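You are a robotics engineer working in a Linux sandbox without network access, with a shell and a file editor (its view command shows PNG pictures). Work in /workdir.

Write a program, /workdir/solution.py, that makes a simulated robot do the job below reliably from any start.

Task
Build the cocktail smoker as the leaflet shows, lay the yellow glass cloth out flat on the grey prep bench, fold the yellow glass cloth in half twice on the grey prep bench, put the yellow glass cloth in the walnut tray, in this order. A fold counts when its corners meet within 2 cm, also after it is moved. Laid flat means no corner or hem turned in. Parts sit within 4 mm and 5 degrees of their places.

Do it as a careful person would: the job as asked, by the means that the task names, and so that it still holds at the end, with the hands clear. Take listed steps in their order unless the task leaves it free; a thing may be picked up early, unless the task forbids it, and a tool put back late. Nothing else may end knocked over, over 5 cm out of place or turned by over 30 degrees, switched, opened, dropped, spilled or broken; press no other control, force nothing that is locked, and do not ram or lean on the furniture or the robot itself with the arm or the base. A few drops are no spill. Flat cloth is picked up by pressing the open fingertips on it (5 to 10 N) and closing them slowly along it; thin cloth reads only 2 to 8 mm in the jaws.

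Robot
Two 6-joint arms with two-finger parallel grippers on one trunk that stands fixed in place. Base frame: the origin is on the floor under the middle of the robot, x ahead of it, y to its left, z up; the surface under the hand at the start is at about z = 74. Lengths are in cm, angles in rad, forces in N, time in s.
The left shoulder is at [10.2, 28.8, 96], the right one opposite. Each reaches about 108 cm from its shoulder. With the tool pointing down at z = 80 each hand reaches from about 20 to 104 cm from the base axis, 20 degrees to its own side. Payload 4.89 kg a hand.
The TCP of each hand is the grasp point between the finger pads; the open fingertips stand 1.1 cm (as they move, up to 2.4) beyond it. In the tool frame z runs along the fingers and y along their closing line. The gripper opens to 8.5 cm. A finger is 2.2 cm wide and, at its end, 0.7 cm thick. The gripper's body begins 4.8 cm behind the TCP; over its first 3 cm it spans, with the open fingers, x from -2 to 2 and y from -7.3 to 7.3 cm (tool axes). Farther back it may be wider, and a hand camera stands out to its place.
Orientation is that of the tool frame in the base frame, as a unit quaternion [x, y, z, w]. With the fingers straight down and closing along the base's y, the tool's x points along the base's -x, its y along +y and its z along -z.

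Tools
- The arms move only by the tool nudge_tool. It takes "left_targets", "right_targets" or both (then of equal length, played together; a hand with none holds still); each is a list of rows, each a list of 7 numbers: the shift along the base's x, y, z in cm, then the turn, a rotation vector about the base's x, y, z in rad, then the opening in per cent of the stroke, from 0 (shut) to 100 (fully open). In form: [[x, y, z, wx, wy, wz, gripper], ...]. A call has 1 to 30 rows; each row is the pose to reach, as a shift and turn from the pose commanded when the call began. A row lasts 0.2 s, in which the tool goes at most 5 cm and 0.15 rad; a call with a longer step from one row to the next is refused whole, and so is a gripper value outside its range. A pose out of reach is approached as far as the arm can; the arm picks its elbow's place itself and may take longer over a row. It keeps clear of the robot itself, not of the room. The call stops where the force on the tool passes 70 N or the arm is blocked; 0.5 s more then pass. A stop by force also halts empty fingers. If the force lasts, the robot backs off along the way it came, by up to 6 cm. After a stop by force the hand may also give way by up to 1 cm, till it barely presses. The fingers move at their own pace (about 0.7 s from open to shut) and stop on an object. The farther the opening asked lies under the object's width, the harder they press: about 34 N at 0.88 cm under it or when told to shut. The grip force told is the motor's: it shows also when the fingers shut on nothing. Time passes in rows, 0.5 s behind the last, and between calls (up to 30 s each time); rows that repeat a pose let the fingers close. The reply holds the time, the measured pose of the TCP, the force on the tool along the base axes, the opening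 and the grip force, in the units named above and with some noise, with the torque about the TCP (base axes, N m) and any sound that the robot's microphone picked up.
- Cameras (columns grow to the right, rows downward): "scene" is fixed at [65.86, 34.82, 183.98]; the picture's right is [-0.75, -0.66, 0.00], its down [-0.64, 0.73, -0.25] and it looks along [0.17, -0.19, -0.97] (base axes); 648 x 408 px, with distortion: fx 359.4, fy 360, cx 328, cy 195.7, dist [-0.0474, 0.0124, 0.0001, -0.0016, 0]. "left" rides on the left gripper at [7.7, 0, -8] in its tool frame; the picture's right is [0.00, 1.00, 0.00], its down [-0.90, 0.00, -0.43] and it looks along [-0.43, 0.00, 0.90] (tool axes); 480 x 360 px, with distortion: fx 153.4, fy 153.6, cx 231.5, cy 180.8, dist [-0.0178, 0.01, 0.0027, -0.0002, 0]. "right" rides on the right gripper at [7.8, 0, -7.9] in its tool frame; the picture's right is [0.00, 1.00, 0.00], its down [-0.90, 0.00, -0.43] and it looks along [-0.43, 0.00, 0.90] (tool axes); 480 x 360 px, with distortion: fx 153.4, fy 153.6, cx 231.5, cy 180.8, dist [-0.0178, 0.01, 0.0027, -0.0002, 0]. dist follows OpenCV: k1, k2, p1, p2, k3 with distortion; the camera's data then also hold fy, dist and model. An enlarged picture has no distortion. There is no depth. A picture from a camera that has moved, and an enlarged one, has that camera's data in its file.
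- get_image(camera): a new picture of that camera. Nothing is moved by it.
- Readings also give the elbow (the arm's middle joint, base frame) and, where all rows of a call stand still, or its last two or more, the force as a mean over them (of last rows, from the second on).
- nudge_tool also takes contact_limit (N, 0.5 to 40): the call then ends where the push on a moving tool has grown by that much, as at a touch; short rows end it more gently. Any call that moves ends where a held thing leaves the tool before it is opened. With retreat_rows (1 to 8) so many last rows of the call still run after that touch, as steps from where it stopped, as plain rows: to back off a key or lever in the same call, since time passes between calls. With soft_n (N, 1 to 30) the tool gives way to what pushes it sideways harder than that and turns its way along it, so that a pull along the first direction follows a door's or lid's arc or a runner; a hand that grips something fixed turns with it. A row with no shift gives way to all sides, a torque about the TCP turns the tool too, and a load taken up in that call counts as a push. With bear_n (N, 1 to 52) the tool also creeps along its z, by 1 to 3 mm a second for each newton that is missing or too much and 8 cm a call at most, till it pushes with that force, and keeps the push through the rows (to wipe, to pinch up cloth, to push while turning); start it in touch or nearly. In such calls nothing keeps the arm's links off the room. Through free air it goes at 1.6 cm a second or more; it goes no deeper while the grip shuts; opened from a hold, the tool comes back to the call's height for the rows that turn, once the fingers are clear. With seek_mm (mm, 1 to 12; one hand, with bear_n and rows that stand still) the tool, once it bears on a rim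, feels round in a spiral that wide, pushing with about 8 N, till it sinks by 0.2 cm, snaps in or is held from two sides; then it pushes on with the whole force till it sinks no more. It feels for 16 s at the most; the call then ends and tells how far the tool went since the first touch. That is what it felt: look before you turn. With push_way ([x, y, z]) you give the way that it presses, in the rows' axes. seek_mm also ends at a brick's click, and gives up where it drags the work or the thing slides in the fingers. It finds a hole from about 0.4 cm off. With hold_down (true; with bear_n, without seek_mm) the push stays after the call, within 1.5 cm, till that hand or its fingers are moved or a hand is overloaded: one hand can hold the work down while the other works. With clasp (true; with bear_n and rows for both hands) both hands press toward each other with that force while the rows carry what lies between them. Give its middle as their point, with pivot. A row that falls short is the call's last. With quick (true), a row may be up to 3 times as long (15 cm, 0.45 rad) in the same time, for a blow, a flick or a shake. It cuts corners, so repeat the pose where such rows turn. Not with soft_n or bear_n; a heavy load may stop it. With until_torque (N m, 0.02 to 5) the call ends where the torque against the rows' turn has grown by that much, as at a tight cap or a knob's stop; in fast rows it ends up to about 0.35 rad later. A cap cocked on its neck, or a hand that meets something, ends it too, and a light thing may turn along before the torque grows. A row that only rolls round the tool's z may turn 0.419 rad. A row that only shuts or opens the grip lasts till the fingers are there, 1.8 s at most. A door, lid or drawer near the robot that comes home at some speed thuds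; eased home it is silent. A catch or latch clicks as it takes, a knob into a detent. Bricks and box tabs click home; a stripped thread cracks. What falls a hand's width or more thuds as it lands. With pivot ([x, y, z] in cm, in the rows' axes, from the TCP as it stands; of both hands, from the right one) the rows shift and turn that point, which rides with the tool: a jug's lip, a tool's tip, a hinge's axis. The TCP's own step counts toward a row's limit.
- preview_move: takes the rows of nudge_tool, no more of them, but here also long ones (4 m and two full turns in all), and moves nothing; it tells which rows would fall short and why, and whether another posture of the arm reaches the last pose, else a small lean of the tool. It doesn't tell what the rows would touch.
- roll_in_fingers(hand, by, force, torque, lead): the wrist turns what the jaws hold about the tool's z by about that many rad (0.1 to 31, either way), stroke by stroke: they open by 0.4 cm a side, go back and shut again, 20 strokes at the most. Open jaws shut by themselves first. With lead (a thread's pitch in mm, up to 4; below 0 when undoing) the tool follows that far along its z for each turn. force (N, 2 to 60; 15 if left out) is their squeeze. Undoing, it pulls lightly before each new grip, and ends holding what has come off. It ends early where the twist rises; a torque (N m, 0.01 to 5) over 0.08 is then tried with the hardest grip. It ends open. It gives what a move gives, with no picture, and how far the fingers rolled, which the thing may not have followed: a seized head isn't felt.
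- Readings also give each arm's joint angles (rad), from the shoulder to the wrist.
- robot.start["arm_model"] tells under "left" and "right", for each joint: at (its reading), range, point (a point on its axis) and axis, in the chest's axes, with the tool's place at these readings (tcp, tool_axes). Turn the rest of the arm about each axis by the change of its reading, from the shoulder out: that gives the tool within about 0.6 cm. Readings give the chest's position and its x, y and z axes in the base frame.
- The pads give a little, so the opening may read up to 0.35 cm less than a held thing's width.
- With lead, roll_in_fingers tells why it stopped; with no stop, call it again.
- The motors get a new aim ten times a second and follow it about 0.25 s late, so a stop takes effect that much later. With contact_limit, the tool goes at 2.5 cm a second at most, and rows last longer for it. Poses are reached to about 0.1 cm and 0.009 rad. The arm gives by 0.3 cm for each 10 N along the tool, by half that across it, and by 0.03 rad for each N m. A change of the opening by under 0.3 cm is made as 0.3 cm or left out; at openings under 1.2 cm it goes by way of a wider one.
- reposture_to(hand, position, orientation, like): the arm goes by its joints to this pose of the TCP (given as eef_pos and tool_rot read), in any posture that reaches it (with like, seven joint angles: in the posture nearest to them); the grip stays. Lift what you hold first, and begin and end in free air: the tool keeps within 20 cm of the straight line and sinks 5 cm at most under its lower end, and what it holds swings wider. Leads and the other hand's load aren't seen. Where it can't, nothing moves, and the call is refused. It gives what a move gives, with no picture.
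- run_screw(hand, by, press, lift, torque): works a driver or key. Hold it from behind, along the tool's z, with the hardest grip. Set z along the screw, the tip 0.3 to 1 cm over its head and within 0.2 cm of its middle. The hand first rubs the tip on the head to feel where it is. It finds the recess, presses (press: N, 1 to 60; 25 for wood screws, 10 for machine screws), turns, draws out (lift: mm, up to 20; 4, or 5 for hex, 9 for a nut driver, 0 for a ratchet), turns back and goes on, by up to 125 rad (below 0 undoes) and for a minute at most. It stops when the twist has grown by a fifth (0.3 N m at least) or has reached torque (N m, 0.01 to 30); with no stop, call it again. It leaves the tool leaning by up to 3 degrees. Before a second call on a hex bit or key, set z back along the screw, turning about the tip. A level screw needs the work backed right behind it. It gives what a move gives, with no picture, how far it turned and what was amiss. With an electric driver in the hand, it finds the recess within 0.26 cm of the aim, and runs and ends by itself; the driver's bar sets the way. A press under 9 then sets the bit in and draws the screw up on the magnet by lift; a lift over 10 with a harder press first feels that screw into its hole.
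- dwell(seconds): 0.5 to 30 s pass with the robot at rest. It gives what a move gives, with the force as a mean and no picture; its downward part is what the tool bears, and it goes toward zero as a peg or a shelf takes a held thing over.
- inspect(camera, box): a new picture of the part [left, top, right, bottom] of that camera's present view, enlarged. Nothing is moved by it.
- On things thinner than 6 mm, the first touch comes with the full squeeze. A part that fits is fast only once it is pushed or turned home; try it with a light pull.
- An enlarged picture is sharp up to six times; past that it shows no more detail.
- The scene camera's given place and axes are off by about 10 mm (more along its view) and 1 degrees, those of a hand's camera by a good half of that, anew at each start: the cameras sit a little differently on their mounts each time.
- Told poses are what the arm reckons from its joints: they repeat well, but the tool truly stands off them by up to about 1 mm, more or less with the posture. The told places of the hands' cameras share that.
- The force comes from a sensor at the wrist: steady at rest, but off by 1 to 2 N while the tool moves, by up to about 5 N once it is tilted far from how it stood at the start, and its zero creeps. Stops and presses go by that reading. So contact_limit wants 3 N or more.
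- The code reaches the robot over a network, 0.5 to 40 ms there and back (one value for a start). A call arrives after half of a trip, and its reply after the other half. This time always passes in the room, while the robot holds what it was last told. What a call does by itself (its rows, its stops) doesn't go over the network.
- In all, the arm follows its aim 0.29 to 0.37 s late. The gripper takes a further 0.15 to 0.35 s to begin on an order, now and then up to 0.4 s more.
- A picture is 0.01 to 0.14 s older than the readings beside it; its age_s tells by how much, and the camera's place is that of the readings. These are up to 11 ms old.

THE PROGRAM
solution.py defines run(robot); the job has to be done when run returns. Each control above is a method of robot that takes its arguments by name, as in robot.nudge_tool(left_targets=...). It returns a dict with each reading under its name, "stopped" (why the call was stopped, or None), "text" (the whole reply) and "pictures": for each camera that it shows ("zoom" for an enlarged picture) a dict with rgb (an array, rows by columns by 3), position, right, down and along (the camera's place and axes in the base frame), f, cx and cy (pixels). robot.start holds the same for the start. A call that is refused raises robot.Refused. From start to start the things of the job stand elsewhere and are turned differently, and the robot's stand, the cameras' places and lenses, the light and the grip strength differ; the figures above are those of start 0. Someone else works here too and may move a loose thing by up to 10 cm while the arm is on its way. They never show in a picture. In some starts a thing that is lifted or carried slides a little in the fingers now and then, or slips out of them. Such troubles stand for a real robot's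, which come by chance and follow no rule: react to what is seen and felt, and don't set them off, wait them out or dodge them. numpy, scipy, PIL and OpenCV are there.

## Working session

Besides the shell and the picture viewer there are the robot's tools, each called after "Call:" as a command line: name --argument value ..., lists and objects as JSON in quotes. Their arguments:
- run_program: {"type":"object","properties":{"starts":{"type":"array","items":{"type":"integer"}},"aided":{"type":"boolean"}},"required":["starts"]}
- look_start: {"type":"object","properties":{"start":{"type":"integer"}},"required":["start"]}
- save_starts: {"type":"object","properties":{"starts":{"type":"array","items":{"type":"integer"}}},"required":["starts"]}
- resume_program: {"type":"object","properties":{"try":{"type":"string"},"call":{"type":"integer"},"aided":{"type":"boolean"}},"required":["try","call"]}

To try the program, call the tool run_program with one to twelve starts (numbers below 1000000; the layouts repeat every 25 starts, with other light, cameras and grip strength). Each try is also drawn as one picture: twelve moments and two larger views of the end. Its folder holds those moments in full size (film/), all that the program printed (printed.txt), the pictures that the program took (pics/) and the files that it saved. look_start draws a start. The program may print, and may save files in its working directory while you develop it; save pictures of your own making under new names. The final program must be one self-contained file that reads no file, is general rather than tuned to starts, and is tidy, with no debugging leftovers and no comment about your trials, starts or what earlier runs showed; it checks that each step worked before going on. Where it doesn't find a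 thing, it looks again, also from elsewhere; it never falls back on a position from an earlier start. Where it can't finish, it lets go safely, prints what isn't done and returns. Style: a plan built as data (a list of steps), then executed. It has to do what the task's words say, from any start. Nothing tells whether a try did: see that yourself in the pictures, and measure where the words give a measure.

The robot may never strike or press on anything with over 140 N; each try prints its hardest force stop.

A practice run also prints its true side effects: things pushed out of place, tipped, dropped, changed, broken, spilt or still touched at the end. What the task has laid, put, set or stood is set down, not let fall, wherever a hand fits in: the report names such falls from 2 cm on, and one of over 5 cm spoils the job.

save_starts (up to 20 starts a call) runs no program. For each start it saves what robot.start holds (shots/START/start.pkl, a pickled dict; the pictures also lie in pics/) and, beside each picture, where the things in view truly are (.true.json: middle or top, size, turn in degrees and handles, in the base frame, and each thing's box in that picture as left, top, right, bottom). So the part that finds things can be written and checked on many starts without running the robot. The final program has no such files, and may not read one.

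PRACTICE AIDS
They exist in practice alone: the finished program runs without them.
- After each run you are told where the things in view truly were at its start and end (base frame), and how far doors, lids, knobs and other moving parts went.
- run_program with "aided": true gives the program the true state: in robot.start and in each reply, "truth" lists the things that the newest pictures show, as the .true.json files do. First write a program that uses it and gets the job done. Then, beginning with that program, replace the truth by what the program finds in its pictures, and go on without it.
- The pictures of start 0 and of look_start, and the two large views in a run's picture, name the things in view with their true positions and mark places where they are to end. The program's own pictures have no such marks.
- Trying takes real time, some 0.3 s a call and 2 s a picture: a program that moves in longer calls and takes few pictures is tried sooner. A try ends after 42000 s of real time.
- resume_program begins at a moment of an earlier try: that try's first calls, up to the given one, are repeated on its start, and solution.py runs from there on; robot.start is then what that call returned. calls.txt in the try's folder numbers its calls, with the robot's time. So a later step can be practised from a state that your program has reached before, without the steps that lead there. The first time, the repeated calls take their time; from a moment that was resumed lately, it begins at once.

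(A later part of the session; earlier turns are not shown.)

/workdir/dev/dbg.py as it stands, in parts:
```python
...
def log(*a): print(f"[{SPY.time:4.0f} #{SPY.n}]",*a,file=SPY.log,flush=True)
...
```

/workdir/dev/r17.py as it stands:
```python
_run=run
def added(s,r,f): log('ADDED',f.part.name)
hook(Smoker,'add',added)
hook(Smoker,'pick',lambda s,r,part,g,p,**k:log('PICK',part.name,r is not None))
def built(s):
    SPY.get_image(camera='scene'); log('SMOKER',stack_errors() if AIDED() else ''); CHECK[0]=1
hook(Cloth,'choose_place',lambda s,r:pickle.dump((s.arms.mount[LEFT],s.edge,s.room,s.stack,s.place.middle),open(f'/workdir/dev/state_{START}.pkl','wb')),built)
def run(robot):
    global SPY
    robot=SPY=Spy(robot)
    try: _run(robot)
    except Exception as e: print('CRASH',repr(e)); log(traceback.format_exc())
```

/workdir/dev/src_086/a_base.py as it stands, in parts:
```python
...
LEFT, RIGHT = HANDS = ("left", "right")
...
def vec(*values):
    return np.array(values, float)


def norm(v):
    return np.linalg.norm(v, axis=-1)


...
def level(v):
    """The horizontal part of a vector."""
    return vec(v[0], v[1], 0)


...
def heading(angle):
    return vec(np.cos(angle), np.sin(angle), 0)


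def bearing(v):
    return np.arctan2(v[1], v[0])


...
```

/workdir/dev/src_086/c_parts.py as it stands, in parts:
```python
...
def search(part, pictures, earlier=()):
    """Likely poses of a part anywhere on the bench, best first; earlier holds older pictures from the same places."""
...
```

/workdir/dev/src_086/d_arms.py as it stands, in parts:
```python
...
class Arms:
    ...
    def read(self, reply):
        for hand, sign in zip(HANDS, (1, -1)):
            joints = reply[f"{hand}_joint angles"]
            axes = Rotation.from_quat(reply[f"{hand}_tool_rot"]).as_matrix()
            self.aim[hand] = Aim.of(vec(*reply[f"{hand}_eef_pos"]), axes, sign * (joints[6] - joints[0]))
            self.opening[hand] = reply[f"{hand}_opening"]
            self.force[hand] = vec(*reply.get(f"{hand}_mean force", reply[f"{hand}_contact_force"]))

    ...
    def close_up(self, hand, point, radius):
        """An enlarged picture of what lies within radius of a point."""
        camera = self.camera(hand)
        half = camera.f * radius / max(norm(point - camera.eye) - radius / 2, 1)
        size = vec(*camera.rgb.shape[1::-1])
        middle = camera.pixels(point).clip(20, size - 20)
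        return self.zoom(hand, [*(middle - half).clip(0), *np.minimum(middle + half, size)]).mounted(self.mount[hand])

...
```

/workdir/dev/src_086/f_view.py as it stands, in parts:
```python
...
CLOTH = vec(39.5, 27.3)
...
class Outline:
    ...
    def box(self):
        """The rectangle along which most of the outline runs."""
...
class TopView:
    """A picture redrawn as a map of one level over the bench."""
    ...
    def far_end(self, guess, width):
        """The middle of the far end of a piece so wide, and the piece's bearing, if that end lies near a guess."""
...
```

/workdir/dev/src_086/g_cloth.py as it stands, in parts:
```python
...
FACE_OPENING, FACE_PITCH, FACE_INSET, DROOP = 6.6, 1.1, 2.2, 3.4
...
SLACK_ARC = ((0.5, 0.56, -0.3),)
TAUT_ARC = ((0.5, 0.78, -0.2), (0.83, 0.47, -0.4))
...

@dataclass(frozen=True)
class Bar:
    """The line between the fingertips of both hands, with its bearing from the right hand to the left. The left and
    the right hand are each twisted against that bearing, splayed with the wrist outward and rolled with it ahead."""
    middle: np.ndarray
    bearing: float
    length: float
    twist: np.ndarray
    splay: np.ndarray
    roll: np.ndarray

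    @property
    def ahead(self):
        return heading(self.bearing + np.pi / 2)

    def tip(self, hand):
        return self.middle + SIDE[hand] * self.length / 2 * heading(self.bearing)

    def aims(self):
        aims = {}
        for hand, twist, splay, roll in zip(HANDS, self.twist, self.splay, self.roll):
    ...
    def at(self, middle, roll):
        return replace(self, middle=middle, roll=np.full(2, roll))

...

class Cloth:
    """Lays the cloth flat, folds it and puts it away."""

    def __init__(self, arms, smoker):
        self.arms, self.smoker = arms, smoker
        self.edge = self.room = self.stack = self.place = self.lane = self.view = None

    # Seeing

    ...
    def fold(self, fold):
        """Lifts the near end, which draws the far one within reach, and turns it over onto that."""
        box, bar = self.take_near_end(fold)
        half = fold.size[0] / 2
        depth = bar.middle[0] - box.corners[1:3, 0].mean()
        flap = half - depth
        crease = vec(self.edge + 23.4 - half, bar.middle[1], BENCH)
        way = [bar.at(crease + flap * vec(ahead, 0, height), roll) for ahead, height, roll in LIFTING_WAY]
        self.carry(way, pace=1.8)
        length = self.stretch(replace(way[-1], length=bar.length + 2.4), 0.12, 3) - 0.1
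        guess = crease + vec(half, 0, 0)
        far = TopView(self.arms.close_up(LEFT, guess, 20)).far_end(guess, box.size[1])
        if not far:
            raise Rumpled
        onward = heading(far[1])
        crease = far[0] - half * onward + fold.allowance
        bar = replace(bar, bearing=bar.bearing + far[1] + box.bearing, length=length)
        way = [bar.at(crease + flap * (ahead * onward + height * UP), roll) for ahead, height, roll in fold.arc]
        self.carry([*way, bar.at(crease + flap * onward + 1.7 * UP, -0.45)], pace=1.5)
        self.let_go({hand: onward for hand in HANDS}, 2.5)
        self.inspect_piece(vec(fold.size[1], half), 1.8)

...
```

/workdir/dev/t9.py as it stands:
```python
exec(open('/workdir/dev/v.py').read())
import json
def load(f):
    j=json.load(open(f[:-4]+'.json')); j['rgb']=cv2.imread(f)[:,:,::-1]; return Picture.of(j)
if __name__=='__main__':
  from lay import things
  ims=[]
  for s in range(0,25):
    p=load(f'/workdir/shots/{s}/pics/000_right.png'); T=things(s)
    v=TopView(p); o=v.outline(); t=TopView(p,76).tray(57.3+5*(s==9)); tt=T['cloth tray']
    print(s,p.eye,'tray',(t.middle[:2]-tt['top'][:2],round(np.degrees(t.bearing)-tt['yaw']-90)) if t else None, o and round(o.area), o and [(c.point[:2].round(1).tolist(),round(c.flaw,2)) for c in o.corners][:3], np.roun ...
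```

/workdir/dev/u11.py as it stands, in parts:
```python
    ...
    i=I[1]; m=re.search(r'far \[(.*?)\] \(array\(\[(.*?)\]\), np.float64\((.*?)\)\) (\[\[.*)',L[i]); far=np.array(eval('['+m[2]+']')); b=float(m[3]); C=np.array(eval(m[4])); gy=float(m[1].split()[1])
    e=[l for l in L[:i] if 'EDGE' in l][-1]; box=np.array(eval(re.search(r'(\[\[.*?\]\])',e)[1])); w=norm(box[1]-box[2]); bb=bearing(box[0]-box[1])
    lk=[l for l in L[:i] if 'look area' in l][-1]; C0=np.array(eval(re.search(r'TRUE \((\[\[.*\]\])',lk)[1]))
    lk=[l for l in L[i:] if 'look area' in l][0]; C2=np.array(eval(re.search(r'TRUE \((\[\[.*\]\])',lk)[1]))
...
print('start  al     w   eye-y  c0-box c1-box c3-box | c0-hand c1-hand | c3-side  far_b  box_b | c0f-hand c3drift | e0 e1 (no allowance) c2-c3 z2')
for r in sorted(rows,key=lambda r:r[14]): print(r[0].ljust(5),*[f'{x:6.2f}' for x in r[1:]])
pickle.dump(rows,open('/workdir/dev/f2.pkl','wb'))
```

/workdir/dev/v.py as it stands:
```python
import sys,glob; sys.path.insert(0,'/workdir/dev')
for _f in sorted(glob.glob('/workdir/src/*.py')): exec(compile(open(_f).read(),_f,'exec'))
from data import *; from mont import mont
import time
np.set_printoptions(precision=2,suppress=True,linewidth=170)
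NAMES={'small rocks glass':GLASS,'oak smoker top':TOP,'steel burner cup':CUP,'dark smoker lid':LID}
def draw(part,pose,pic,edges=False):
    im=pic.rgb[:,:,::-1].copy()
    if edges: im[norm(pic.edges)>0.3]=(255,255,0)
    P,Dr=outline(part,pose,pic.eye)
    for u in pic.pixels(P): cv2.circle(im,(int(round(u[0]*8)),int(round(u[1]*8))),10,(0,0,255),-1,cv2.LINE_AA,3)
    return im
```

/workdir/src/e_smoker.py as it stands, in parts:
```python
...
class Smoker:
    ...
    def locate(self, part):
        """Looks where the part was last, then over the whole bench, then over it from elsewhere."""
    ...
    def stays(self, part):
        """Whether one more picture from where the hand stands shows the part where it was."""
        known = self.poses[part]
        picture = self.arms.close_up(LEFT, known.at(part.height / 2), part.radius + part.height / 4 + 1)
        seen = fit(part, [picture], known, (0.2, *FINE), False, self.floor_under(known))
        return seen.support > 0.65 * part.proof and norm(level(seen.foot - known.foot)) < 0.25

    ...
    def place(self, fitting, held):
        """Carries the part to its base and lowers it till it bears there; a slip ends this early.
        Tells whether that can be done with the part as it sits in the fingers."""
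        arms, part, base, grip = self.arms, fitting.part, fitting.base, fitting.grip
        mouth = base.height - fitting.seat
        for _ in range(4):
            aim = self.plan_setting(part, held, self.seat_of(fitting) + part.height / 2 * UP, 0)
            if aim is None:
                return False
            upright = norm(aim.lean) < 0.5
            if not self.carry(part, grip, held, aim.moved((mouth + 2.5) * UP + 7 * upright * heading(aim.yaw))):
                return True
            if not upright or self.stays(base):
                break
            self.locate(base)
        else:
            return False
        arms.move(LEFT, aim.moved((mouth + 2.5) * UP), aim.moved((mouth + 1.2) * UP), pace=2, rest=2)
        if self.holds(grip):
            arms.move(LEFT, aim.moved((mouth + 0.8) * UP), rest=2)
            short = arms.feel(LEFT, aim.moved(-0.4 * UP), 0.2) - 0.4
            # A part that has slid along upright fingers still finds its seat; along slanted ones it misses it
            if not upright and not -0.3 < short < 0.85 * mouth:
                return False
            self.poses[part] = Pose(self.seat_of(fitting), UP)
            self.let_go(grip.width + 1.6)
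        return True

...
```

```bash
cd /workdir && python3 - <<'EOF'
p='/workdir/src/e_smoker.py'; s=open(p).read()
s=s.replace('''        mouth = base.height - fitting.seat
        for _ in range(4):''','''        mouth, sure = base.height - fitting.seat, False
        for _ in range(4):''')
s=s.replace('''            if not upright or self.stays(base):
                break
            self.locate(base)
''','''            if sure or not upright or self.stays(base):
                break
            sure = norm(self.poses[base].foot - self.locate(base).foot) < 0.25
''')
open(p,'w').write(s)
EOF
cat dev/u9.py; for s in 2017 2022 2012; do echo == $s; grep -E "FLAT|FOLD|far |EDGE|STOWED" runs/086_start$s/log.txt | cut -c1-250; done
```

```text
exec(open('/workdir/dev/t9.py').read().split("if __name__")[0])
import re,pickle
def cases():
    for d in sorted(glob.glob('/workdir/runs/081_start*')+glob.glob('/workdir/runs/067_start*')):
        s=d.split('start')[-1]; L=open(d+'/log.txt').read().split('\n')
        fars=[m for l in L if (m:=re.search(r'far \[(.*?)\] \(array\(\[(.*?)\]\), np.float64\((.*?)\)\) (\[\[.*)',l))]
        fs=[f[:-5]+'.png' for f in sorted(glob.glob(d+'/pics/*_zoom.json')) if (j:=json.load(open(f)))['position'][2]<104 and j['position'][0]<70 and j['f']<400 and j['along'][1]<-0.1 and j['along'][2]<-0.7]
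        if len(fs)!=len(fars) or not fars: print('skip',d,len(fs),len(fars)); continue
        mount=pickle.load(open(f'/workdir/dev/state_{s}.pkl','rb'))[0]
        for f,m in zip(fs,fars):
            C=np.array(eval(m[4])); guess=vec(*map(float,m[1].split()),74)
            yield s,load(f).mounted(mount),guess,C,np.array(eval('['+m[2]+']')),float(m[3])
if __name__=='__main__':
    ims=[]; out=[]
    for s,p,guess,C,far,b in cases():
        v=TopView(p); out.append((s,v.outline.rim,guess,C,far,b))
        k=9; im=np.full((int(34*k),int(24*k),3),255,np.uint8)
        uv=lambda P:(int((P[0]-guess[0]+20)*k),int((guess[1]+17-P[1])*k))
        for P in v.outline.rim: cv2.circle(im,uv(P),0,(0,0,0),-1)
        for P in C: cv2.circle(im,uv(P),3,(0,0,255),-1)
        cv2.line(im,uv(far+15*heading(b+np.pi/2)),uv(far-15*heading(b+np.pi/2)),(255,0,0),1); cv2.putText(im,s,(5,15),0,0.5,(0,120,0),1)
        ims.append(im)
    pickle.dump(out,open('/workdir/dev/far.pkl','wb'))
    mont(ims[-18:],6,'/workdir/view/a.png')
== 2017
[ 306 #98]    SHORT ['left hand out of reach, approached as far as the arm can: row 6 (row 6: joint 3 at its end (1 is at the shoulder); short by 0.2 cm and 0.0 rad)'] ['run', 'g', 'lay_flat', 'g', 'spread', 'press', 'play', 'play']
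[ 341 #112] EDGE [1.7 1.6] 2.2 [[93.0, 18.1], [55.1, 18.3], [55.0, -7.9], [93.0, -8.0]] [[54.8, -7.7, 71.7], [55.6, 19.0, 72.0], [92.6, 18.9, 75.2], [93.3, -8.0, 74.1]]
[ 424 #140] EDGE [2.7 2.6] 2.4 [[93.6, 18.7], [54.0, 18.6], [54.1, -8.8], [93.6, -8.7]] [[54.4, -8.7, 72.8], [54.7, 18.6, 73.0], [93.4, 18.9, 75.1], [93.7, -8.3, 74.2]]
[ 489 #160] FLAT 1087 m0.41 [ 0.2 -0.3  0.3  0.   0.3 -0.2] z[0.  0.  0.  0.9]
[ 507 #168] EDGE [2.6 2.6] 2.2 [[93.6, 18.7], [54.1, 18.7], [54.1, -8.8], [93.6, -8.8]] [[54.8, -8.4, 72.6], [55.3, 18.9, 72.2], [93.6, 18.9, 74.8], [93.9, -8.7, 74.1]]
[ 534 #176] far [80.1   4.92] (array([80.53,  4.88, 74.  ]), np.float64(0.005783623699050216)) [[80.4, -8.7, 74.1], [54.6, -8.6, 93.2], [54.6, 19.2, 93.1], [80.0, 18.8, 74.9]]
[ 556 #183] FOLD [0.1 0.1 0.2] [ 0.6 -0.1  0.8]  [27.91 19.79]
[ 581 #192] EDGE [2.6 2.4] 2.4 [[82.0, 14.9], [54.1, 14.6], [54.3, -5.2], [82.2, -4.9]] [[55.0, -5.0, 73.2], [55.5, -5.0, 72.6], [82.1, -4.6, 75.0], [82.2, -4.1, 74.2]]
[ 608 #200] far [80.1   4.73] (array([81.33,  4.7 , 74.  ]), np.float64(0.0645233574246871)) [[62.6, -5.8, 86.7], [62.7, -5.6, 87.0], [81.5, -4.4, 75.0], [81.6, -3.9, 74.2]]
[ 630 #207] FOLD [-0.1 -0.6] [ 0.  -1.9] [-0.4 -2.2] z[0 2 1 3] 2.3 [20.66 13.94]
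[ 661 #217] EDGE [ 3.4 -4.4] 3.3 [[78.2, -0.1], [61.1, 11.5], [53.3, 0.0], [70.4, -11.6]] [[53.5, 0.8, 74.5], [53.5, 0.3, 74.1], [54.6, -0.4, 74.3], [55.0, -0.8, 73.8]]
[ 712 #230] STOWED [-0.1  0.3] [-1.2  0.6] [-1.2  1.3] z[0 1 2 3] 1.9
== 2022
[ 303 #98]    SHORT ['left hand out of reach, approached as far as the arm can: row 6 (row 6: joint 3 at its end (1 is at the shoulder); short by 0.1 cm and 0.0 rad)'] ['run', 'g', 'lay_flat', 'g', 'spread', 'press', 'play', 'play']
[ 338 #112] EDGE [2.7 1.7] 2.4 [[92.7, 15.1], [54.2, 13.7], [55.2, -13.5], [93.7, -12.1]] [[54.9, -13.2, 73.2], [55.7, 13.3, 71.3], [92.1, 15.4, 74.2], [94.0, -11.5, 74.1]]
[ 418 #140] EDGE [2.6 2.4] 2.2 [[94.0, 13.3], [54.4, 13.6], [54.3, -13.8], [93.8, -14.1]] [[54.6, -14.0, 73.3], [54.9, 13.3, 72.8], [93.7, 13.5, 74.9], [94.0, -13.7, 74.1]]
[ 482 #160] FLAT 1088 m0.47 [ 0.1  0.   0.3  0.1  0.4 -0.1] z[0.  0.  0.  0.3]
[ 499 #168] EDGE [2.5 2.2] 2.2 [[94.2, 13.3], [54.6, 13.7], [54.3, -13.8], [94.0, -14.2]] [[54.9, -13.7, 73.0], [55.3, 13.7, 72.5], [94.0, 13.4, 74.4], [94.1, -14.1, 74.1]]
[ 525 #176] far [80.25 -0.06] (array([80.25, -0.19, 74.  ]), np.float64(-0.0029745847008913807)) [[80.2, -14.0, 74.1], [54.6, -13.9, 93.1], [54.6, 13.9, 93.2], [80.1, 13.4, 74.4]]
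[ 548 #183] FOLD [ 0.1 -0.2  0.2] [ 0.9 -0.2  0.8]  [28.02 19.76]
[ 572 #192] EDGE [2.6 2.5] 2.5 [[82.2, 9.7], [54.2, 9.5], [54.4, -10.3], [82.4, -10.0]] [[54.9, -10.3, 73.5], [55.3, -10.2, 73.2], [82.3, -9.9, 74.9], [82.5, -9.0, 74.1]]
[ 598 #200] far [80.25 -0.4 ] (array([81.45, -0.61, 74.  ]), np.float64(0.016161666856289083)) [[62.8, -10.3, 86.7], [62.9, -10.3, 86.8], [81.4, -9.9, 75.0], [81.6, -9.1, 74.1]]
[ 620 #207] FOLD [-0.2 -1. ] [-0.3 -1.4] [-1.  -1.5] z[0 1 2 3] 1.9 [20.4  13.96]
[ 650 #217] EDGE [ 3.4 -4.2] 3.3 [[78.2, 0.1], [61.1, 11.2], [53.5, -0.5], [70.6, -11.7]] [[53.5, -0.2, 74.5], [53.8, 0.4, 74.6], [53.8, -0.6, 74.4], [54.5, -1.2, 73.7]]
[ 700 #230] STOWED [-0.7  0.4] [-0.9  0.6] [-0.9  1.5] z[0 1 2 3] 1.9
== 2012
[ 305 #98]    SHORT ['left hand out of reach, approached as far as the arm can: row 7 (row 7: joint 3 at its end (1 is at the shoulder); short by 0.3 cm and 0.0 rad)'] ['run', 'g', 'lay_flat', 'g', 'spread', 'press', 'play', 'play']
[ 376 #128] EDGE [2.1 2. ] 2.4 [[93.0, 12.5], [54.6, 12.2], [54.7, -14.9], [93.2, -14.7]] [[54.7, -14.5, 73.1], [55.5, 12.3, 72.2], [92.9, 12.7, 74.8], [93.9, -14.3, 74.1]]
[ 455 #156] EDGE [2.7 2.6] 2.5 [[93.4, 12.0], [54.1, 12.2], [54.0, -15.1], [93.3, -15.3]] [[54.4, -15.2, 73.1], [54.7, 11.9, 72.9], [93.7, 12.4, 74.8], [93.8, -14.9, 74.1]]
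[ 518 #176] FLAT 1078 m0.48 [ 0.1 -0.1  0.3  0.   0.5 -0.3] z[0.  0.  0.  0.5]
[ 534 #184] EDGE [2.7 2.6] 2.2 [[93.5, 12.1], [54.1, 12.2], [54.0, -15.2], [93.4, -15.3]] [[54.8, -15.0, 72.8], [55.2, 12.4, 72.3], [93.6, 12.1, 74.6], [93.9, -15.3, 74.1]]
[ 560 #192] far [80.1  -1.54] (array([80.2 , -1.26, 74.  ]), np.float64(0.01623302854697093)) [[80.6, -15.1, 74.1], [54.6, -15.2, 92.9], [54.6, 12.6, 93.1], [80.1, 12.3, 74.6]]
[ 583 #199] FOLD [-0.2  0.3  0.2] [0.1 0.3 0.6]  [27.78 19.51]
[ 606 #208] EDGE [2.7 2.4] 2.7 [[81.8, 8.3], [54.0, 7.8], [54.3, -11.7], [82.1, -11.2]] [[55.2, -11.3, 73.2], [55.3, -11.5, 72.6], [82.0, -11.1, 74.2], [82.2, -11.1, 74.8]]
[ 632 #216] far [80.1  -1.94] (array([81.16, -1.48, 74.  ]), np.float64(-0.004840985184843911)) [[62.6, -11.6, 87.0], [62.7, -11.3, 86.7], [81.4, -11.3, 74.8], [81.1, -11.2, 74.2]]
[ 653 #223] FOLD [0.2 0. ] [0.2 0.6] [0.2 0.3] z[0 1 2 3] 0.8 [20.19 13.86]
[ 683 #233] EDGE [ 3.3 -4.5] 3.3 [[77.9, -0.3], [61.2, 11.1], [53.4, -0.3], [70.0, -11.7]] [[53.4, -0.1, 74.2], [53.8, -0.2, 74.5], [53.8, 0.1, 73.1], [54.0, -0.5, 74.3]]
[ 733 #246] STOWED [0.2 0. ] [0.8 0.1] [0.6 0.6] z[0 1 2 3] 1.1
```

```bash
cd /workdir && cat > dev/u13.py <<'EOF'
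exec(open('/workdir/dev/t9.py').read().split("if __name__")[0])
import re,pickle,sys
rows=[]
for d in [d for r in sys.argv[1:] for d in sorted(glob.glob(f'/workdir/runs/{r}_start*'))]:
    s=d.split('start')[-1]; L=open(d+'/log.txt').read().split('\n')
    I=[i for i,l in enumerate(L) if '] far [' in l]
    if len(I)<1: continue
    i=I[0]; m=re.search(r'far \[(.*?)\] \(array\(\[(.*?)\]\), np.float64\((.*?)\)\) (\[\[.*)',L[i])
    if not m: continue
    far=np.array(eval('['+m[2]+']')); b=float(m[3]); C=np.array(eval(m[4]))
    e=[l for l in L[:i] if 'EDGE' in l][-1]; box=np.array(eval(re.search(r'(\[\[.*?\]\])',e)[1])); bb=bearing(box[0]-box[1])
    lk=[l for l in L[:i] if 'look area' in l][-1]; C0=np.array(eval(re.search(r'TRUE \((\[\[.*\]\])',lk)[1]))
    lk=[l for l in L[i:] if 'look area' in l][0]; C2=np.array(eval(re.search(r'TRUE \((\[\[.*\]\])',lk)[1]))
    fl=far[0]-b*13.65; fr=far[0]+b*13.65
    ov=np.array(re.search(r'EDGE \[(.*?)\]',e)[1].split(),float)
    rows.append((d.split('/')[-1].replace('_start',':'),b,bb,ov.mean(),C[3,0]-fl,C[0,0]-fr,C[3,2]-74.1,C2[2,0]-fl,C2[1,0]-fr,C2[3,0]-C[3,0],C2[0,0]-C[0,0],C2[2,0]-C2[3,0],C2[1,0]-C2[0,0],C2[2,1]-C2[3,1],C2[1,1]-C2[0,1],C2[2,2]-74.1,C2[3,2]-74.1))
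print('start       b     bb    over | c3-fl  c0-fr  z3 | c2f-fl c1f-fr | drift3 drift0 | c2-c3x c1-c0x | c2-c3y c1-c0y z2 z3')
for r in sorted(rows,key=lambda r:r[11]): print(r[0].ljust(9),*[f'{x:6.2f}' for x in r[1:]])
A=np.array([r[1:] for r in rows]); print('mean     ',*[f'{x:6.2f}' for x in A.mean(0)]); print('std      ',*[f'{x:6.2f}' for x in A.std(0)])
EOF
python3 dev/u13.py 081; python3 dev/u13.py 086
```

```text
start       b     bb    over | c3-fl  c0-fr  z3 | c2f-fl c1f-fr | drift3 drift0 | c2-c3x c1-c0x | c2-c3y c1-c0y z2 z3
081:1010   -0.03  -0.01   2.60  -0.12   0.50   0.00  -0.02   0.40   0.50   0.20  -0.40  -0.30  -0.10   0.40   1.10   0.00
081:1003   -0.00   0.00   2.60  -0.33   0.29   0.00   0.07   0.49   0.40   0.00   0.00   0.20   0.30   0.90   1.20   0.00
081:1005   -0.09  -0.01   2.60  -1.06   1.60   0.00  -0.06   0.40   1.00  -0.10   0.00  -1.10  -0.60   0.00   1.30   0.00
081:1001    0.02   0.03   2.40  -0.34   0.14   0.10   0.06  -0.26   0.30   0.30   0.10  -0.70  -0.10   1.40   1.10   0.10
081:1020   -0.02  -0.01   2.60  -0.23   0.23   0.00   0.27   0.53   0.40   0.00   0.10   0.30   0.60   0.50   1.00   0.00
081:1002    0.00   0.01   2.55  -0.28  -0.10   0.20   0.22   0.70   0.30   0.10   0.20   0.70   0.80   0.70   0.40   0.00
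081:1016   -0.01  -0.01   2.60  -0.34   0.04   0.00   0.26   0.54   0.30   0.10   0.30   0.40   0.00   0.30   0.80   0.00
081:1004   -0.01   0.00   2.65  -0.56  -0.10   0.00   0.14   0.20   0.30   0.20   0.40   0.10   0.10   0.10   1.20   0.00
081:1014    0.00   0.00   2.50  -0.11  -0.33   0.00   0.49   0.67   0.10   0.20   0.50   0.80   0.30   0.30   0.60   0.10
mean       -0.01   0.00   2.57  -0.37   0.25   0.03   0.16   0.41   0.40   0.11   0.13   0.04   0.14   0.51   0.97   0.02
std         0.03   0.01   0.07   0.28   0.53   0.07   0.16   0.28   0.24   0.12   0.25   0.60   0.39   0.41   0.29   0.04
start       b     bb    over | c3-fl  c0-fr  z3 | c2f-fl c1f-fr | drift3 drift0 | c2-c3x c1-c0x | c2-c3y c1-c0y z2 z3
086:2023    0.02   0.00   2.50   0.14   0.16   0.10   0.34   0.16   0.10   0.30   0.10  -0.30   0.10  -0.10   0.70   0.10
086:2012    0.02  -0.00   2.65   0.12   0.18   0.50   0.42   0.08   0.20   0.10   0.10  -0.20   0.30   0.30   0.70   0.10
086:2018   -0.00   0.00   2.60  -0.35   0.23   0.00   0.15   0.43   0.30   0.00   0.20   0.20   0.40   0.40   0.50   0.00
086:2013    0.00  -0.00   2.60  -0.04   0.04   0.20   0.36   0.34   0.10   0.20   0.30   0.10   0.10   0.20   0.80   0.00
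086:2010   -0.02  -0.01   2.50  -0.53   0.05   0.00   0.07   0.45   0.20   0.10   0.40   0.30  -0.10   0.20   1.00   0.00
086:2024    0.02   0.01   2.50  -0.09  -0.01   0.40   0.41   0.49   0.10   0.40   0.40   0.10   0.20   0.10   0.80   0.10
086:2019   -0.01   0.00   2.55  -0.36   0.16   0.00   0.34   0.26   0.20   0.10   0.50   0.00   0.20   0.10   0.70   0.00
086:2017    0.01   0.00   2.60  -0.45  -0.21   0.80   0.25   0.29   0.10   0.40   0.60   0.10  -0.10   0.10   0.90   0.10
086:2011   -0.02  -0.00   2.65  -0.41   0.29   0.20   0.49   0.29   0.10   0.00   0.80   0.00  -0.20  -0.30   0.60   0.00
086:2015   -0.01  -0.01   2.55  -0.24   0.24   0.00   0.66   0.14   0.00   0.10   0.90  -0.20  -0.20  -0.30   0.70   0.00
086:2022   -0.00  -0.01   2.35  -0.19  -0.01   0.30   0.71   0.19   0.00   0.10   0.90   0.10  -0.20  -0.20   0.80   0.00
mean       -0.00  -0.00   2.55  -0.22   0.10   0.23   0.38   0.29   0.13   0.16   0.47   0.02   0.05   0.05   0.75   0.04
std         0.01   0.00   0.08   0.22   0.14   0.25   0.18   0.13   0.09   0.14   0.28   0.17   0.21   0.23   0.13   0.05
```

```bash
cd /workdir && grep -n "sure" src/e_smoker.py | head; cat > dev/u14.py <<'EOF'
exec(open('/workdir/dev/t9.py').read().split("if __name__")[0])
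import re,pickle,sys
def tip(f,d):
    j=json.load(open(f)); j0=json.load(open(d+'/pics/001_left.json')); A=np.column_stack([j[k] for k in('right','down','along')])
    C=np.array([[0,1,0],[-0.9,0,-0.43],[-0.43,0,0.9]]).T; R=A@np.linalg.inv(C)
    return np.array(j['position'])+R@(vec(0,0,2.4)-vec(7.7,0,-8))
rows=[[],[]]
for d,al in [(d,0.3) for d in sorted(glob.glob('/workdir/runs/081_start*'))]+[(d,0.05) for d in sorted(glob.glob('/workdir/runs/086_start*'))]:
    s=d.split('start')[-1]; L=open(d+'/log.txt').read().split('\n')
    I=[i for i,l in enumerate(L) if '] far [' in l]
    if len(I)!=2: continue
    fs=[f for f in sorted(glob.glob(d+'/pics/*_zoom.json')) if (j:=json.load(open(f)))['position'][2]<104 and j['position'][0]<70 and j['f']<400 and j['along'][1]<-0.1 and j['along'][2]<-0.7]
    for k in (0,1):
        i=I[k]; m=re.search(r'far \[(.*?)\] \(array\(\[(.*?)\]\), np.float64\((.*?)\)\) (\[\[.*)',L[i]); gy=float(m[1].split()[1])
        e=[l for l in L[:i] if 'EDGE' in l][-1]; box=np.array(eval(re.search(r'(\[\[.*?\]\])',e)[1])); w=norm(box[1]-box[2])
        lk=[l for l in L[i:] if 'look area' in l][0]; C2=np.array(eval(re.search(r'TRUE \((\[\[.*\]\])',lk)[1]))
        length=2*(tip(fs[k-2],d)[1]-gy); W=(27.3,19.75)[k]; change=(w-W)/2+(length-W+4.4)/2
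        if k==0: rows[0].append((s,w,length-w+4.4,change,C2[1,1]-C2[0,1],C2[2,1]-C2[3,1]))
        else:
            st=[l for l in L if 'STOWED' in l]; S=np.array([x.split() for x in re.findall(r'\[([-\d. ]+)\]',st[0].split('STOWED')[1])[:3]],float)
            rows[1].append((s,w,length-w+4.4,change,C2[0,1]-C2[3,1]-al+change,C2[1,1]-C2[3,1]-al+change,C2[2,1]-C2[3,1],(C2[0,1]+C2[1,1]-C2[2,1]-C2[3,1])/2-al+change,(C2[0,0]+C2[1,0]-C2[2,0]-C2[3,0])/2,C2[0,0]-C2[1,0],C2[2,0]-C2[3,0],np.ptp(C2[:,2])))
for k in (0,1):
    for r in sorted(rows[k],key=lambda r:r[4]): print(r[0].ljust(5),*[f'{x:6.2f}' for x in r[1:]])
    A=np.array([r[1:] for r in rows[k]]); print('mean ',*[f'{x:6.2f}' for x in A.mean(0)]); print('std  ',*[f'{x:6.2f}' for x in A.std(0)])
EOF
python3 dev/u14.py; grep -hE "FOLD.*z\[|STOWED" runs/08[16]_start*/log.txt | cut -c12-100 | paste - - | head -30
```

```text
208:    def pick(self, part, grip, pose, sure):
210:        Unless its place is sure, pictures on the way have to show it there."""
219:        if (sure or self.stays(part)) and arms.feel(LEFT, aim, 0.5) < 0.8 and (sure or self.stays(part)):
244:        mouth, sure = base.height - fitting.seat, False
252:            if sure or not upright or self.stays(base):
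254:            sure = norm(self.poses[base].foot - self.locate(base).foot) < 0.25
300:            held = self.pick(part, grip, pose, sure=last is not None and norm(pose.foot - last.foot) < 0.4)
2015   27.50   0.71   0.55  -0.30  -0.20
2011   27.40   0.78   0.49  -0.30  -0.20
2022   27.50   0.69   0.55  -0.20  -0.20
2023   27.40   0.71   0.46  -0.10   0.10
1005   27.50   1.24   0.82   0.00  -0.60
1004   27.50   1.15   0.78   0.10   0.10
2017   27.50   0.81   0.60   0.10  -0.10
2024   27.50   0.89   0.64   0.10   0.20
2019   27.60   0.72   0.66   0.10   0.20
2010   27.40   0.67   0.43   0.20  -0.10
2013   27.60   0.67   0.64   0.20   0.10
1014   27.50   0.81   0.61   0.30   0.30
2012   27.40   0.74   0.47   0.30   0.30
1016   27.40   0.72   0.46   0.30   0.00
1010   27.50   1.15   0.78   0.40  -0.10
2018   27.40   0.74   0.47   0.40   0.40
1020   27.40   0.95   0.58   0.50   0.60
1002   27.50   0.86   0.63   0.70   0.80
1003   27.30   1.02   0.51   0.90   0.30
1001   27.41   0.59   0.41   1.40  -0.10
mean   27.46   0.83   0.58   0.25   0.09
std     0.07   0.18   0.12   0.40   0.31
2022   19.80   0.30   0.20  -1.35  -1.25  -1.00  -0.80  -0.55  -0.70  -0.20   0.70
2011   19.61   0.28  -0.01  -1.26  -1.06  -0.80  -0.76  -0.30  -0.70  -0.10   0.60
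2017   19.80   1.94   1.02  -1.23  -0.93  -0.60  -0.78  -0.15  -0.40  -0.10   0.70
2015   19.80   1.16   0.63  -0.92  -0.72  -0.90  -0.37  -0.35  -0.50  -0.20   0.50
1016   19.70   0.71   0.31  -0.89  -0.99  -0.50  -0.69  -0.25  -0.20  -0.10   0.50
2010   19.70   0.59   0.24  -0.71  -0.91  -0.40  -0.61  -0.20  -0.20   0.00   0.60
2019   19.70   0.28   0.09  -0.56  -0.46  -0.50  -0.26   0.30  -0.30   0.10   0.60
2013   19.70   0.19   0.04  -0.41  -0.21  -0.30  -0.16   0.05  -0.10   0.00   0.70
2024   19.70   0.40   0.15  -0.30  -0.30  -0.30  -0.15   0.05  -0.10   0.00   0.70
1014   19.80   0.04   0.07  -0.23  -0.73  -0.40  -0.28   0.30   0.00   0.20   0.70
2018   19.70   0.17   0.03  -0.22  -0.22  -0.20  -0.12   0.15  -0.10   0.40   0.70
1004   19.70   0.67   0.29  -0.11   0.09  -0.50   0.24   0.40  -0.10   0.10   0.80
2023   19.50   0.35  -0.07  -0.02   0.18  -0.20   0.18   0.05  -0.40  -0.10   0.60
1001   19.71   0.32   0.12   0.02   0.02  -0.20   0.12   0.35  -0.10   0.00   0.90
2012   19.50   0.25  -0.12   0.13   0.43   0.00   0.28   0.10   0.00   0.20   0.70
1010   19.50   0.36  -0.07   0.13   0.53   0.20   0.23   0.25  -0.10   0.00   0.60
1005   19.50   0.31  -0.09   0.31   1.41  -0.10   0.91   0.75  -0.10  -0.40   0.60
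1020   19.70   1.64   0.77   0.37   0.47  -0.20   0.52   0.25   0.00   0.50   1.00
1003   19.40   0.58  -0.06   0.44   0.14  -0.20   0.39   0.30  -0.10   0.30   0.60
1002   19.70   0.33   0.12   0.52   0.12  -0.10   0.37   0.60   0.10   0.70   0.70
mean   19.66   0.54   0.18  -0.31  -0.22  -0.36  -0.09   0.10  -0.21   0.07   0.68
std     0.12   0.48   0.30   0.57   0.65   0.29   0.47   0.32   0.22   0.25   0.12
 FOLD [ 0.  -0.2] [0.4 0.2] [0.3 0.2] z[0 1 2 3] 1.0 [20.04 13.94]	 STOWED [0.1 0. ] [ 0.6 -0.2] [0.4 0.3] z[0 1 2 3] 0.9
 FOLD [ 0.7 -0.1] [0.9 0.3] [1.  0.7] z[0 1 2 3] 1.4 [20.27 13.95]	 STOWED [ 0.3 -0.5] [ 0.9 -0.5] [ 1.2 -0.3] z[0 1 2 3] 1.5
 FOLD [ 0.3 -0.2] [0.5 0.5] [0.4 0.8] z[0 1 2 3] 1.1 [19.93 14.06]	 STOWED [ 0.2 -0.1] [ 1.  -0.1] [1.3 0.3] z[0 2 1 3] 1.6
 FOLD [ 0.1 -0.5] [0.5 0.1] [ 0.4 -0.1] z[0 1 2 3] 0.9 [20.18 14.08]	 STOWED [-0.2  0. ] [0.7 0. ] [0.3 0.5] z[0 2 1 3] 1.1
 FOLD [-0.4 -0.1] [0.6 1.8] [0.5 0.7] z[0 2 1 3] 2.2 [20.3  13.98]	 STOWED [0.6 0.2] [ 2.4 -0.3] [1.4 0. ] z[0 2 3 1] 2.4
 FOLD [0.  0.2] [0.3 0.9] [0.2 0.5] z[0 1 2 3] 1.0 [20.41 13.8 ]	 STOWED [0.4 0. ] [ 1.3 -0.2] [1.  0.3] z[0 1 2 3] 1.4
 FOLD [ 0.2 -0.4] [ 0.4 -0.5] [0.4 0. ] z[0 1 2 3] 0.9 [19.99 14.11]	 STOWED [0.1 0.1] [0.1 0.1] [0.5 0.5] z[0 1 2 3] 1.0
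 FOLD [-0.1 -0.5] [-0.2 -1. ] [-0.4 -0.9] z[0 1 2 3] 1.1 [20.27 14.08]	 STOWED [0.  0.2] [-0.5  0.4] [-0.4  0.8] z[0 1 2 3] 1.0
 FOLD [ 0.5 -0.2] [0.5 0. ] [ 0.5 -0.1] z[0 1 2 3] 1.1 [20.08 14.06]	 STOWED [ 0.1 -0.2] [0.5 0. ] [0.3 0.3] z[0 1 2 3] 1.1
 FOLD [ 0.  -0.4] [-0.1 -1.1] [-0.3 -0.9] z[0 1 2 3] 1.2 [20.21 13.87]	 STOWED [-0.1  0.2] [-0.5  0.5] [-0.5  0.9] z[0 1 2 3] 1.2
 FOLD [-0.1 -0.8] [ 0. -1.] [-0.7 -1.2] z[0 1 2 3] 1.5 [20.24 14.11]	 STOWED [-0.6  0.2] [-0.6  0.2] [-0.9  1.2] z[0 1 2 3] 1.6
 FOLD [0.2 0. ] [0.2 0.6] [0.2 0.3] z[0 1 2 3] 0.8 [20.19 13.86]	 STOWED [0.2 0. ] [0.8 0.1] [0.6 0.6] z[0 1 2 3] 1.1
 FOLD [ 0.  -0.3] [ 0.1 -0.2] [ 0.  -0.4] z[0 1 2 3] 0.8 [20.11 13.96]	 STOWED [-0.2  0.2] [0.  0.3] [-0.2  0.6] z[0 1 2 3] 0.9
 FOLD [-0.2 -0.9] [-0.2 -1.3] [-0.7 -1.5] z[0 1 2 3] 1.7 [20.59 14.05]	 STOWED [-0.6  0.2] [-0.8  0.3] [-1.   1.2] z[0 1 2 3] 1.6
 FOLD [-0.1 -0.6] [ 0.  -1.9] [-0.4 -2.2] z[0 2 1 3] 2.3 [20.66 13.94]	 STOWED [-0.1  0.3] [-1.2  0.6] [-1.2  1.3] z[0 1 2 3] 1.9
 FOLD [ 0.4 -0.2] [ 0.4 -0.2] [ 0.3 -0.2] z[0 1 2 3] 0.8 [20.11 13.98]	 STOWED [ 0.1 -0.2] [0.2 0. ] [0.1 0.3] z[0 1 2 3] 0.9
 FOLD [ 0.1 -0.5] [ 0.5 -0.5] [ 0.2 -0.6] z[0 1 2 3] 0.9 [20.24 14.05]	 STOWED [-0.2  0.3] [0.  0.1] [-0.2  0.6] z[0 1 2 3] 0.9
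 FOLD [-0.2 -1. ] [-0.3 -1.4] [-1.  -1.5] z[0 1 2 3] 1.9 [20.4  13.96]	 STOWED [-0.7  0.4] [-0.9  0.6] [-0.9  1.5] z[0 1 2 3] 1.9
 FOLD [-0.1 -0.2] [0.2 0.3] [-0.2  0.1] z[0 1 2 3] 0.6 [20.23 13.82]	 STOWED [0.2 0.2] [1. 0.] [0.8 0.7] z[0 1 2 3] 1.2
 FOLD [ 0.  -0.3] [ 0.1 -0.4] [ 0.  -0.4] z[0 1 2 3] 0.8 [20.21 14.  ]	 STOWED [-0.1  0.2] [-0.1  0.4] [-0.2  0.7] z[0 1 2 3] 1.0
```

```bash
cd /workdir && python3 - <<'EOF'
p='/workdir/src/g_cloth.py'; s=open(p).read()
a=s.index('@dataclass(frozen=True)\nclass Fold:'); b=s.index('class Cloth:')
s=s[:a]+'''@dataclass(frozen=True)
class Fold:
    """A fold across a piece so long and wide. Before it, fingertips that far ahead of the piece's middle
    spin the piece by an angle and draw it to the bench's edge. The hands that take it there are splayed so, go
    through an arc and let go off the mark by an allowance (ahead, to the left, turn) for the flap's fall.
    Where the piece's left side is a crease, it is the crease that gives when the hands part."""
    size: np.ndarray
    lead: float
    spin: float
    splay: np.ndarray
    arc: tuple
    allowance: np.ndarray
    creased: bool


FIRST_FOLD = Fold(CLOTH, 14, 0, vec(-0.1, 0.1), SLACK_ARC, vec(-0.6, -0.3, 0.012), False)
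SECOND_FOLD = Fold(vec(CLOTH[1], CLOTH[0] / 2), 0, -np.pi / 2, vec(0.1, 0.15), TAUT_ARC, vec(-0.3, -0.2, 0), True)


'''+s[b:]
old=s[s.index("        far = TopView(self.arms.close_up(LEFT, guess, 20))"):s.index("        way = [bar.at(crease + flap * (ahead * onward")]
new='''        far = TopView(self.arms.close_up(LEFT, guess, 20)).far_end(guess, fold.size[1])
        if not far:
            raise Rumpled
        onward, give = heading(far[1]), fold.creased * (length + 2 * FACE_INSET - fold.size[1])
        crease = far[0] - half * onward + level(fold.allowance) + vec(0, give / 2, 0)
        bar = replace(bar, bearing=bar.bearing + far[1] + box.bearing + fold.allowance[2], length=length)
'''
s=s.replace(old,new)
open(p,'w').write(s)
EOF
echo '{}' > dev/par.json; dev/b.sh dev/r4.py dev/dbg2.py dev/r17.py && echo ok; awk 'length>120{print FILENAME": "FNR": "length}' src/*.py
```

```text
ok
src/c_parts.py: 234: 124
src/d_arms.py: 85: 121
src/d_arms.py: 121: 130
src/e_smoker.py: 173: 121
src/f_view.py: 67: 121
src/f_view.py: 122: 125
src/g_cloth.py: 271: 123
src/g_cloth.py: 299: 123
src/g_cloth.py: 355: 126
src/g_cloth.py: 366: 122
src/g_cloth.py: 458: 121
```

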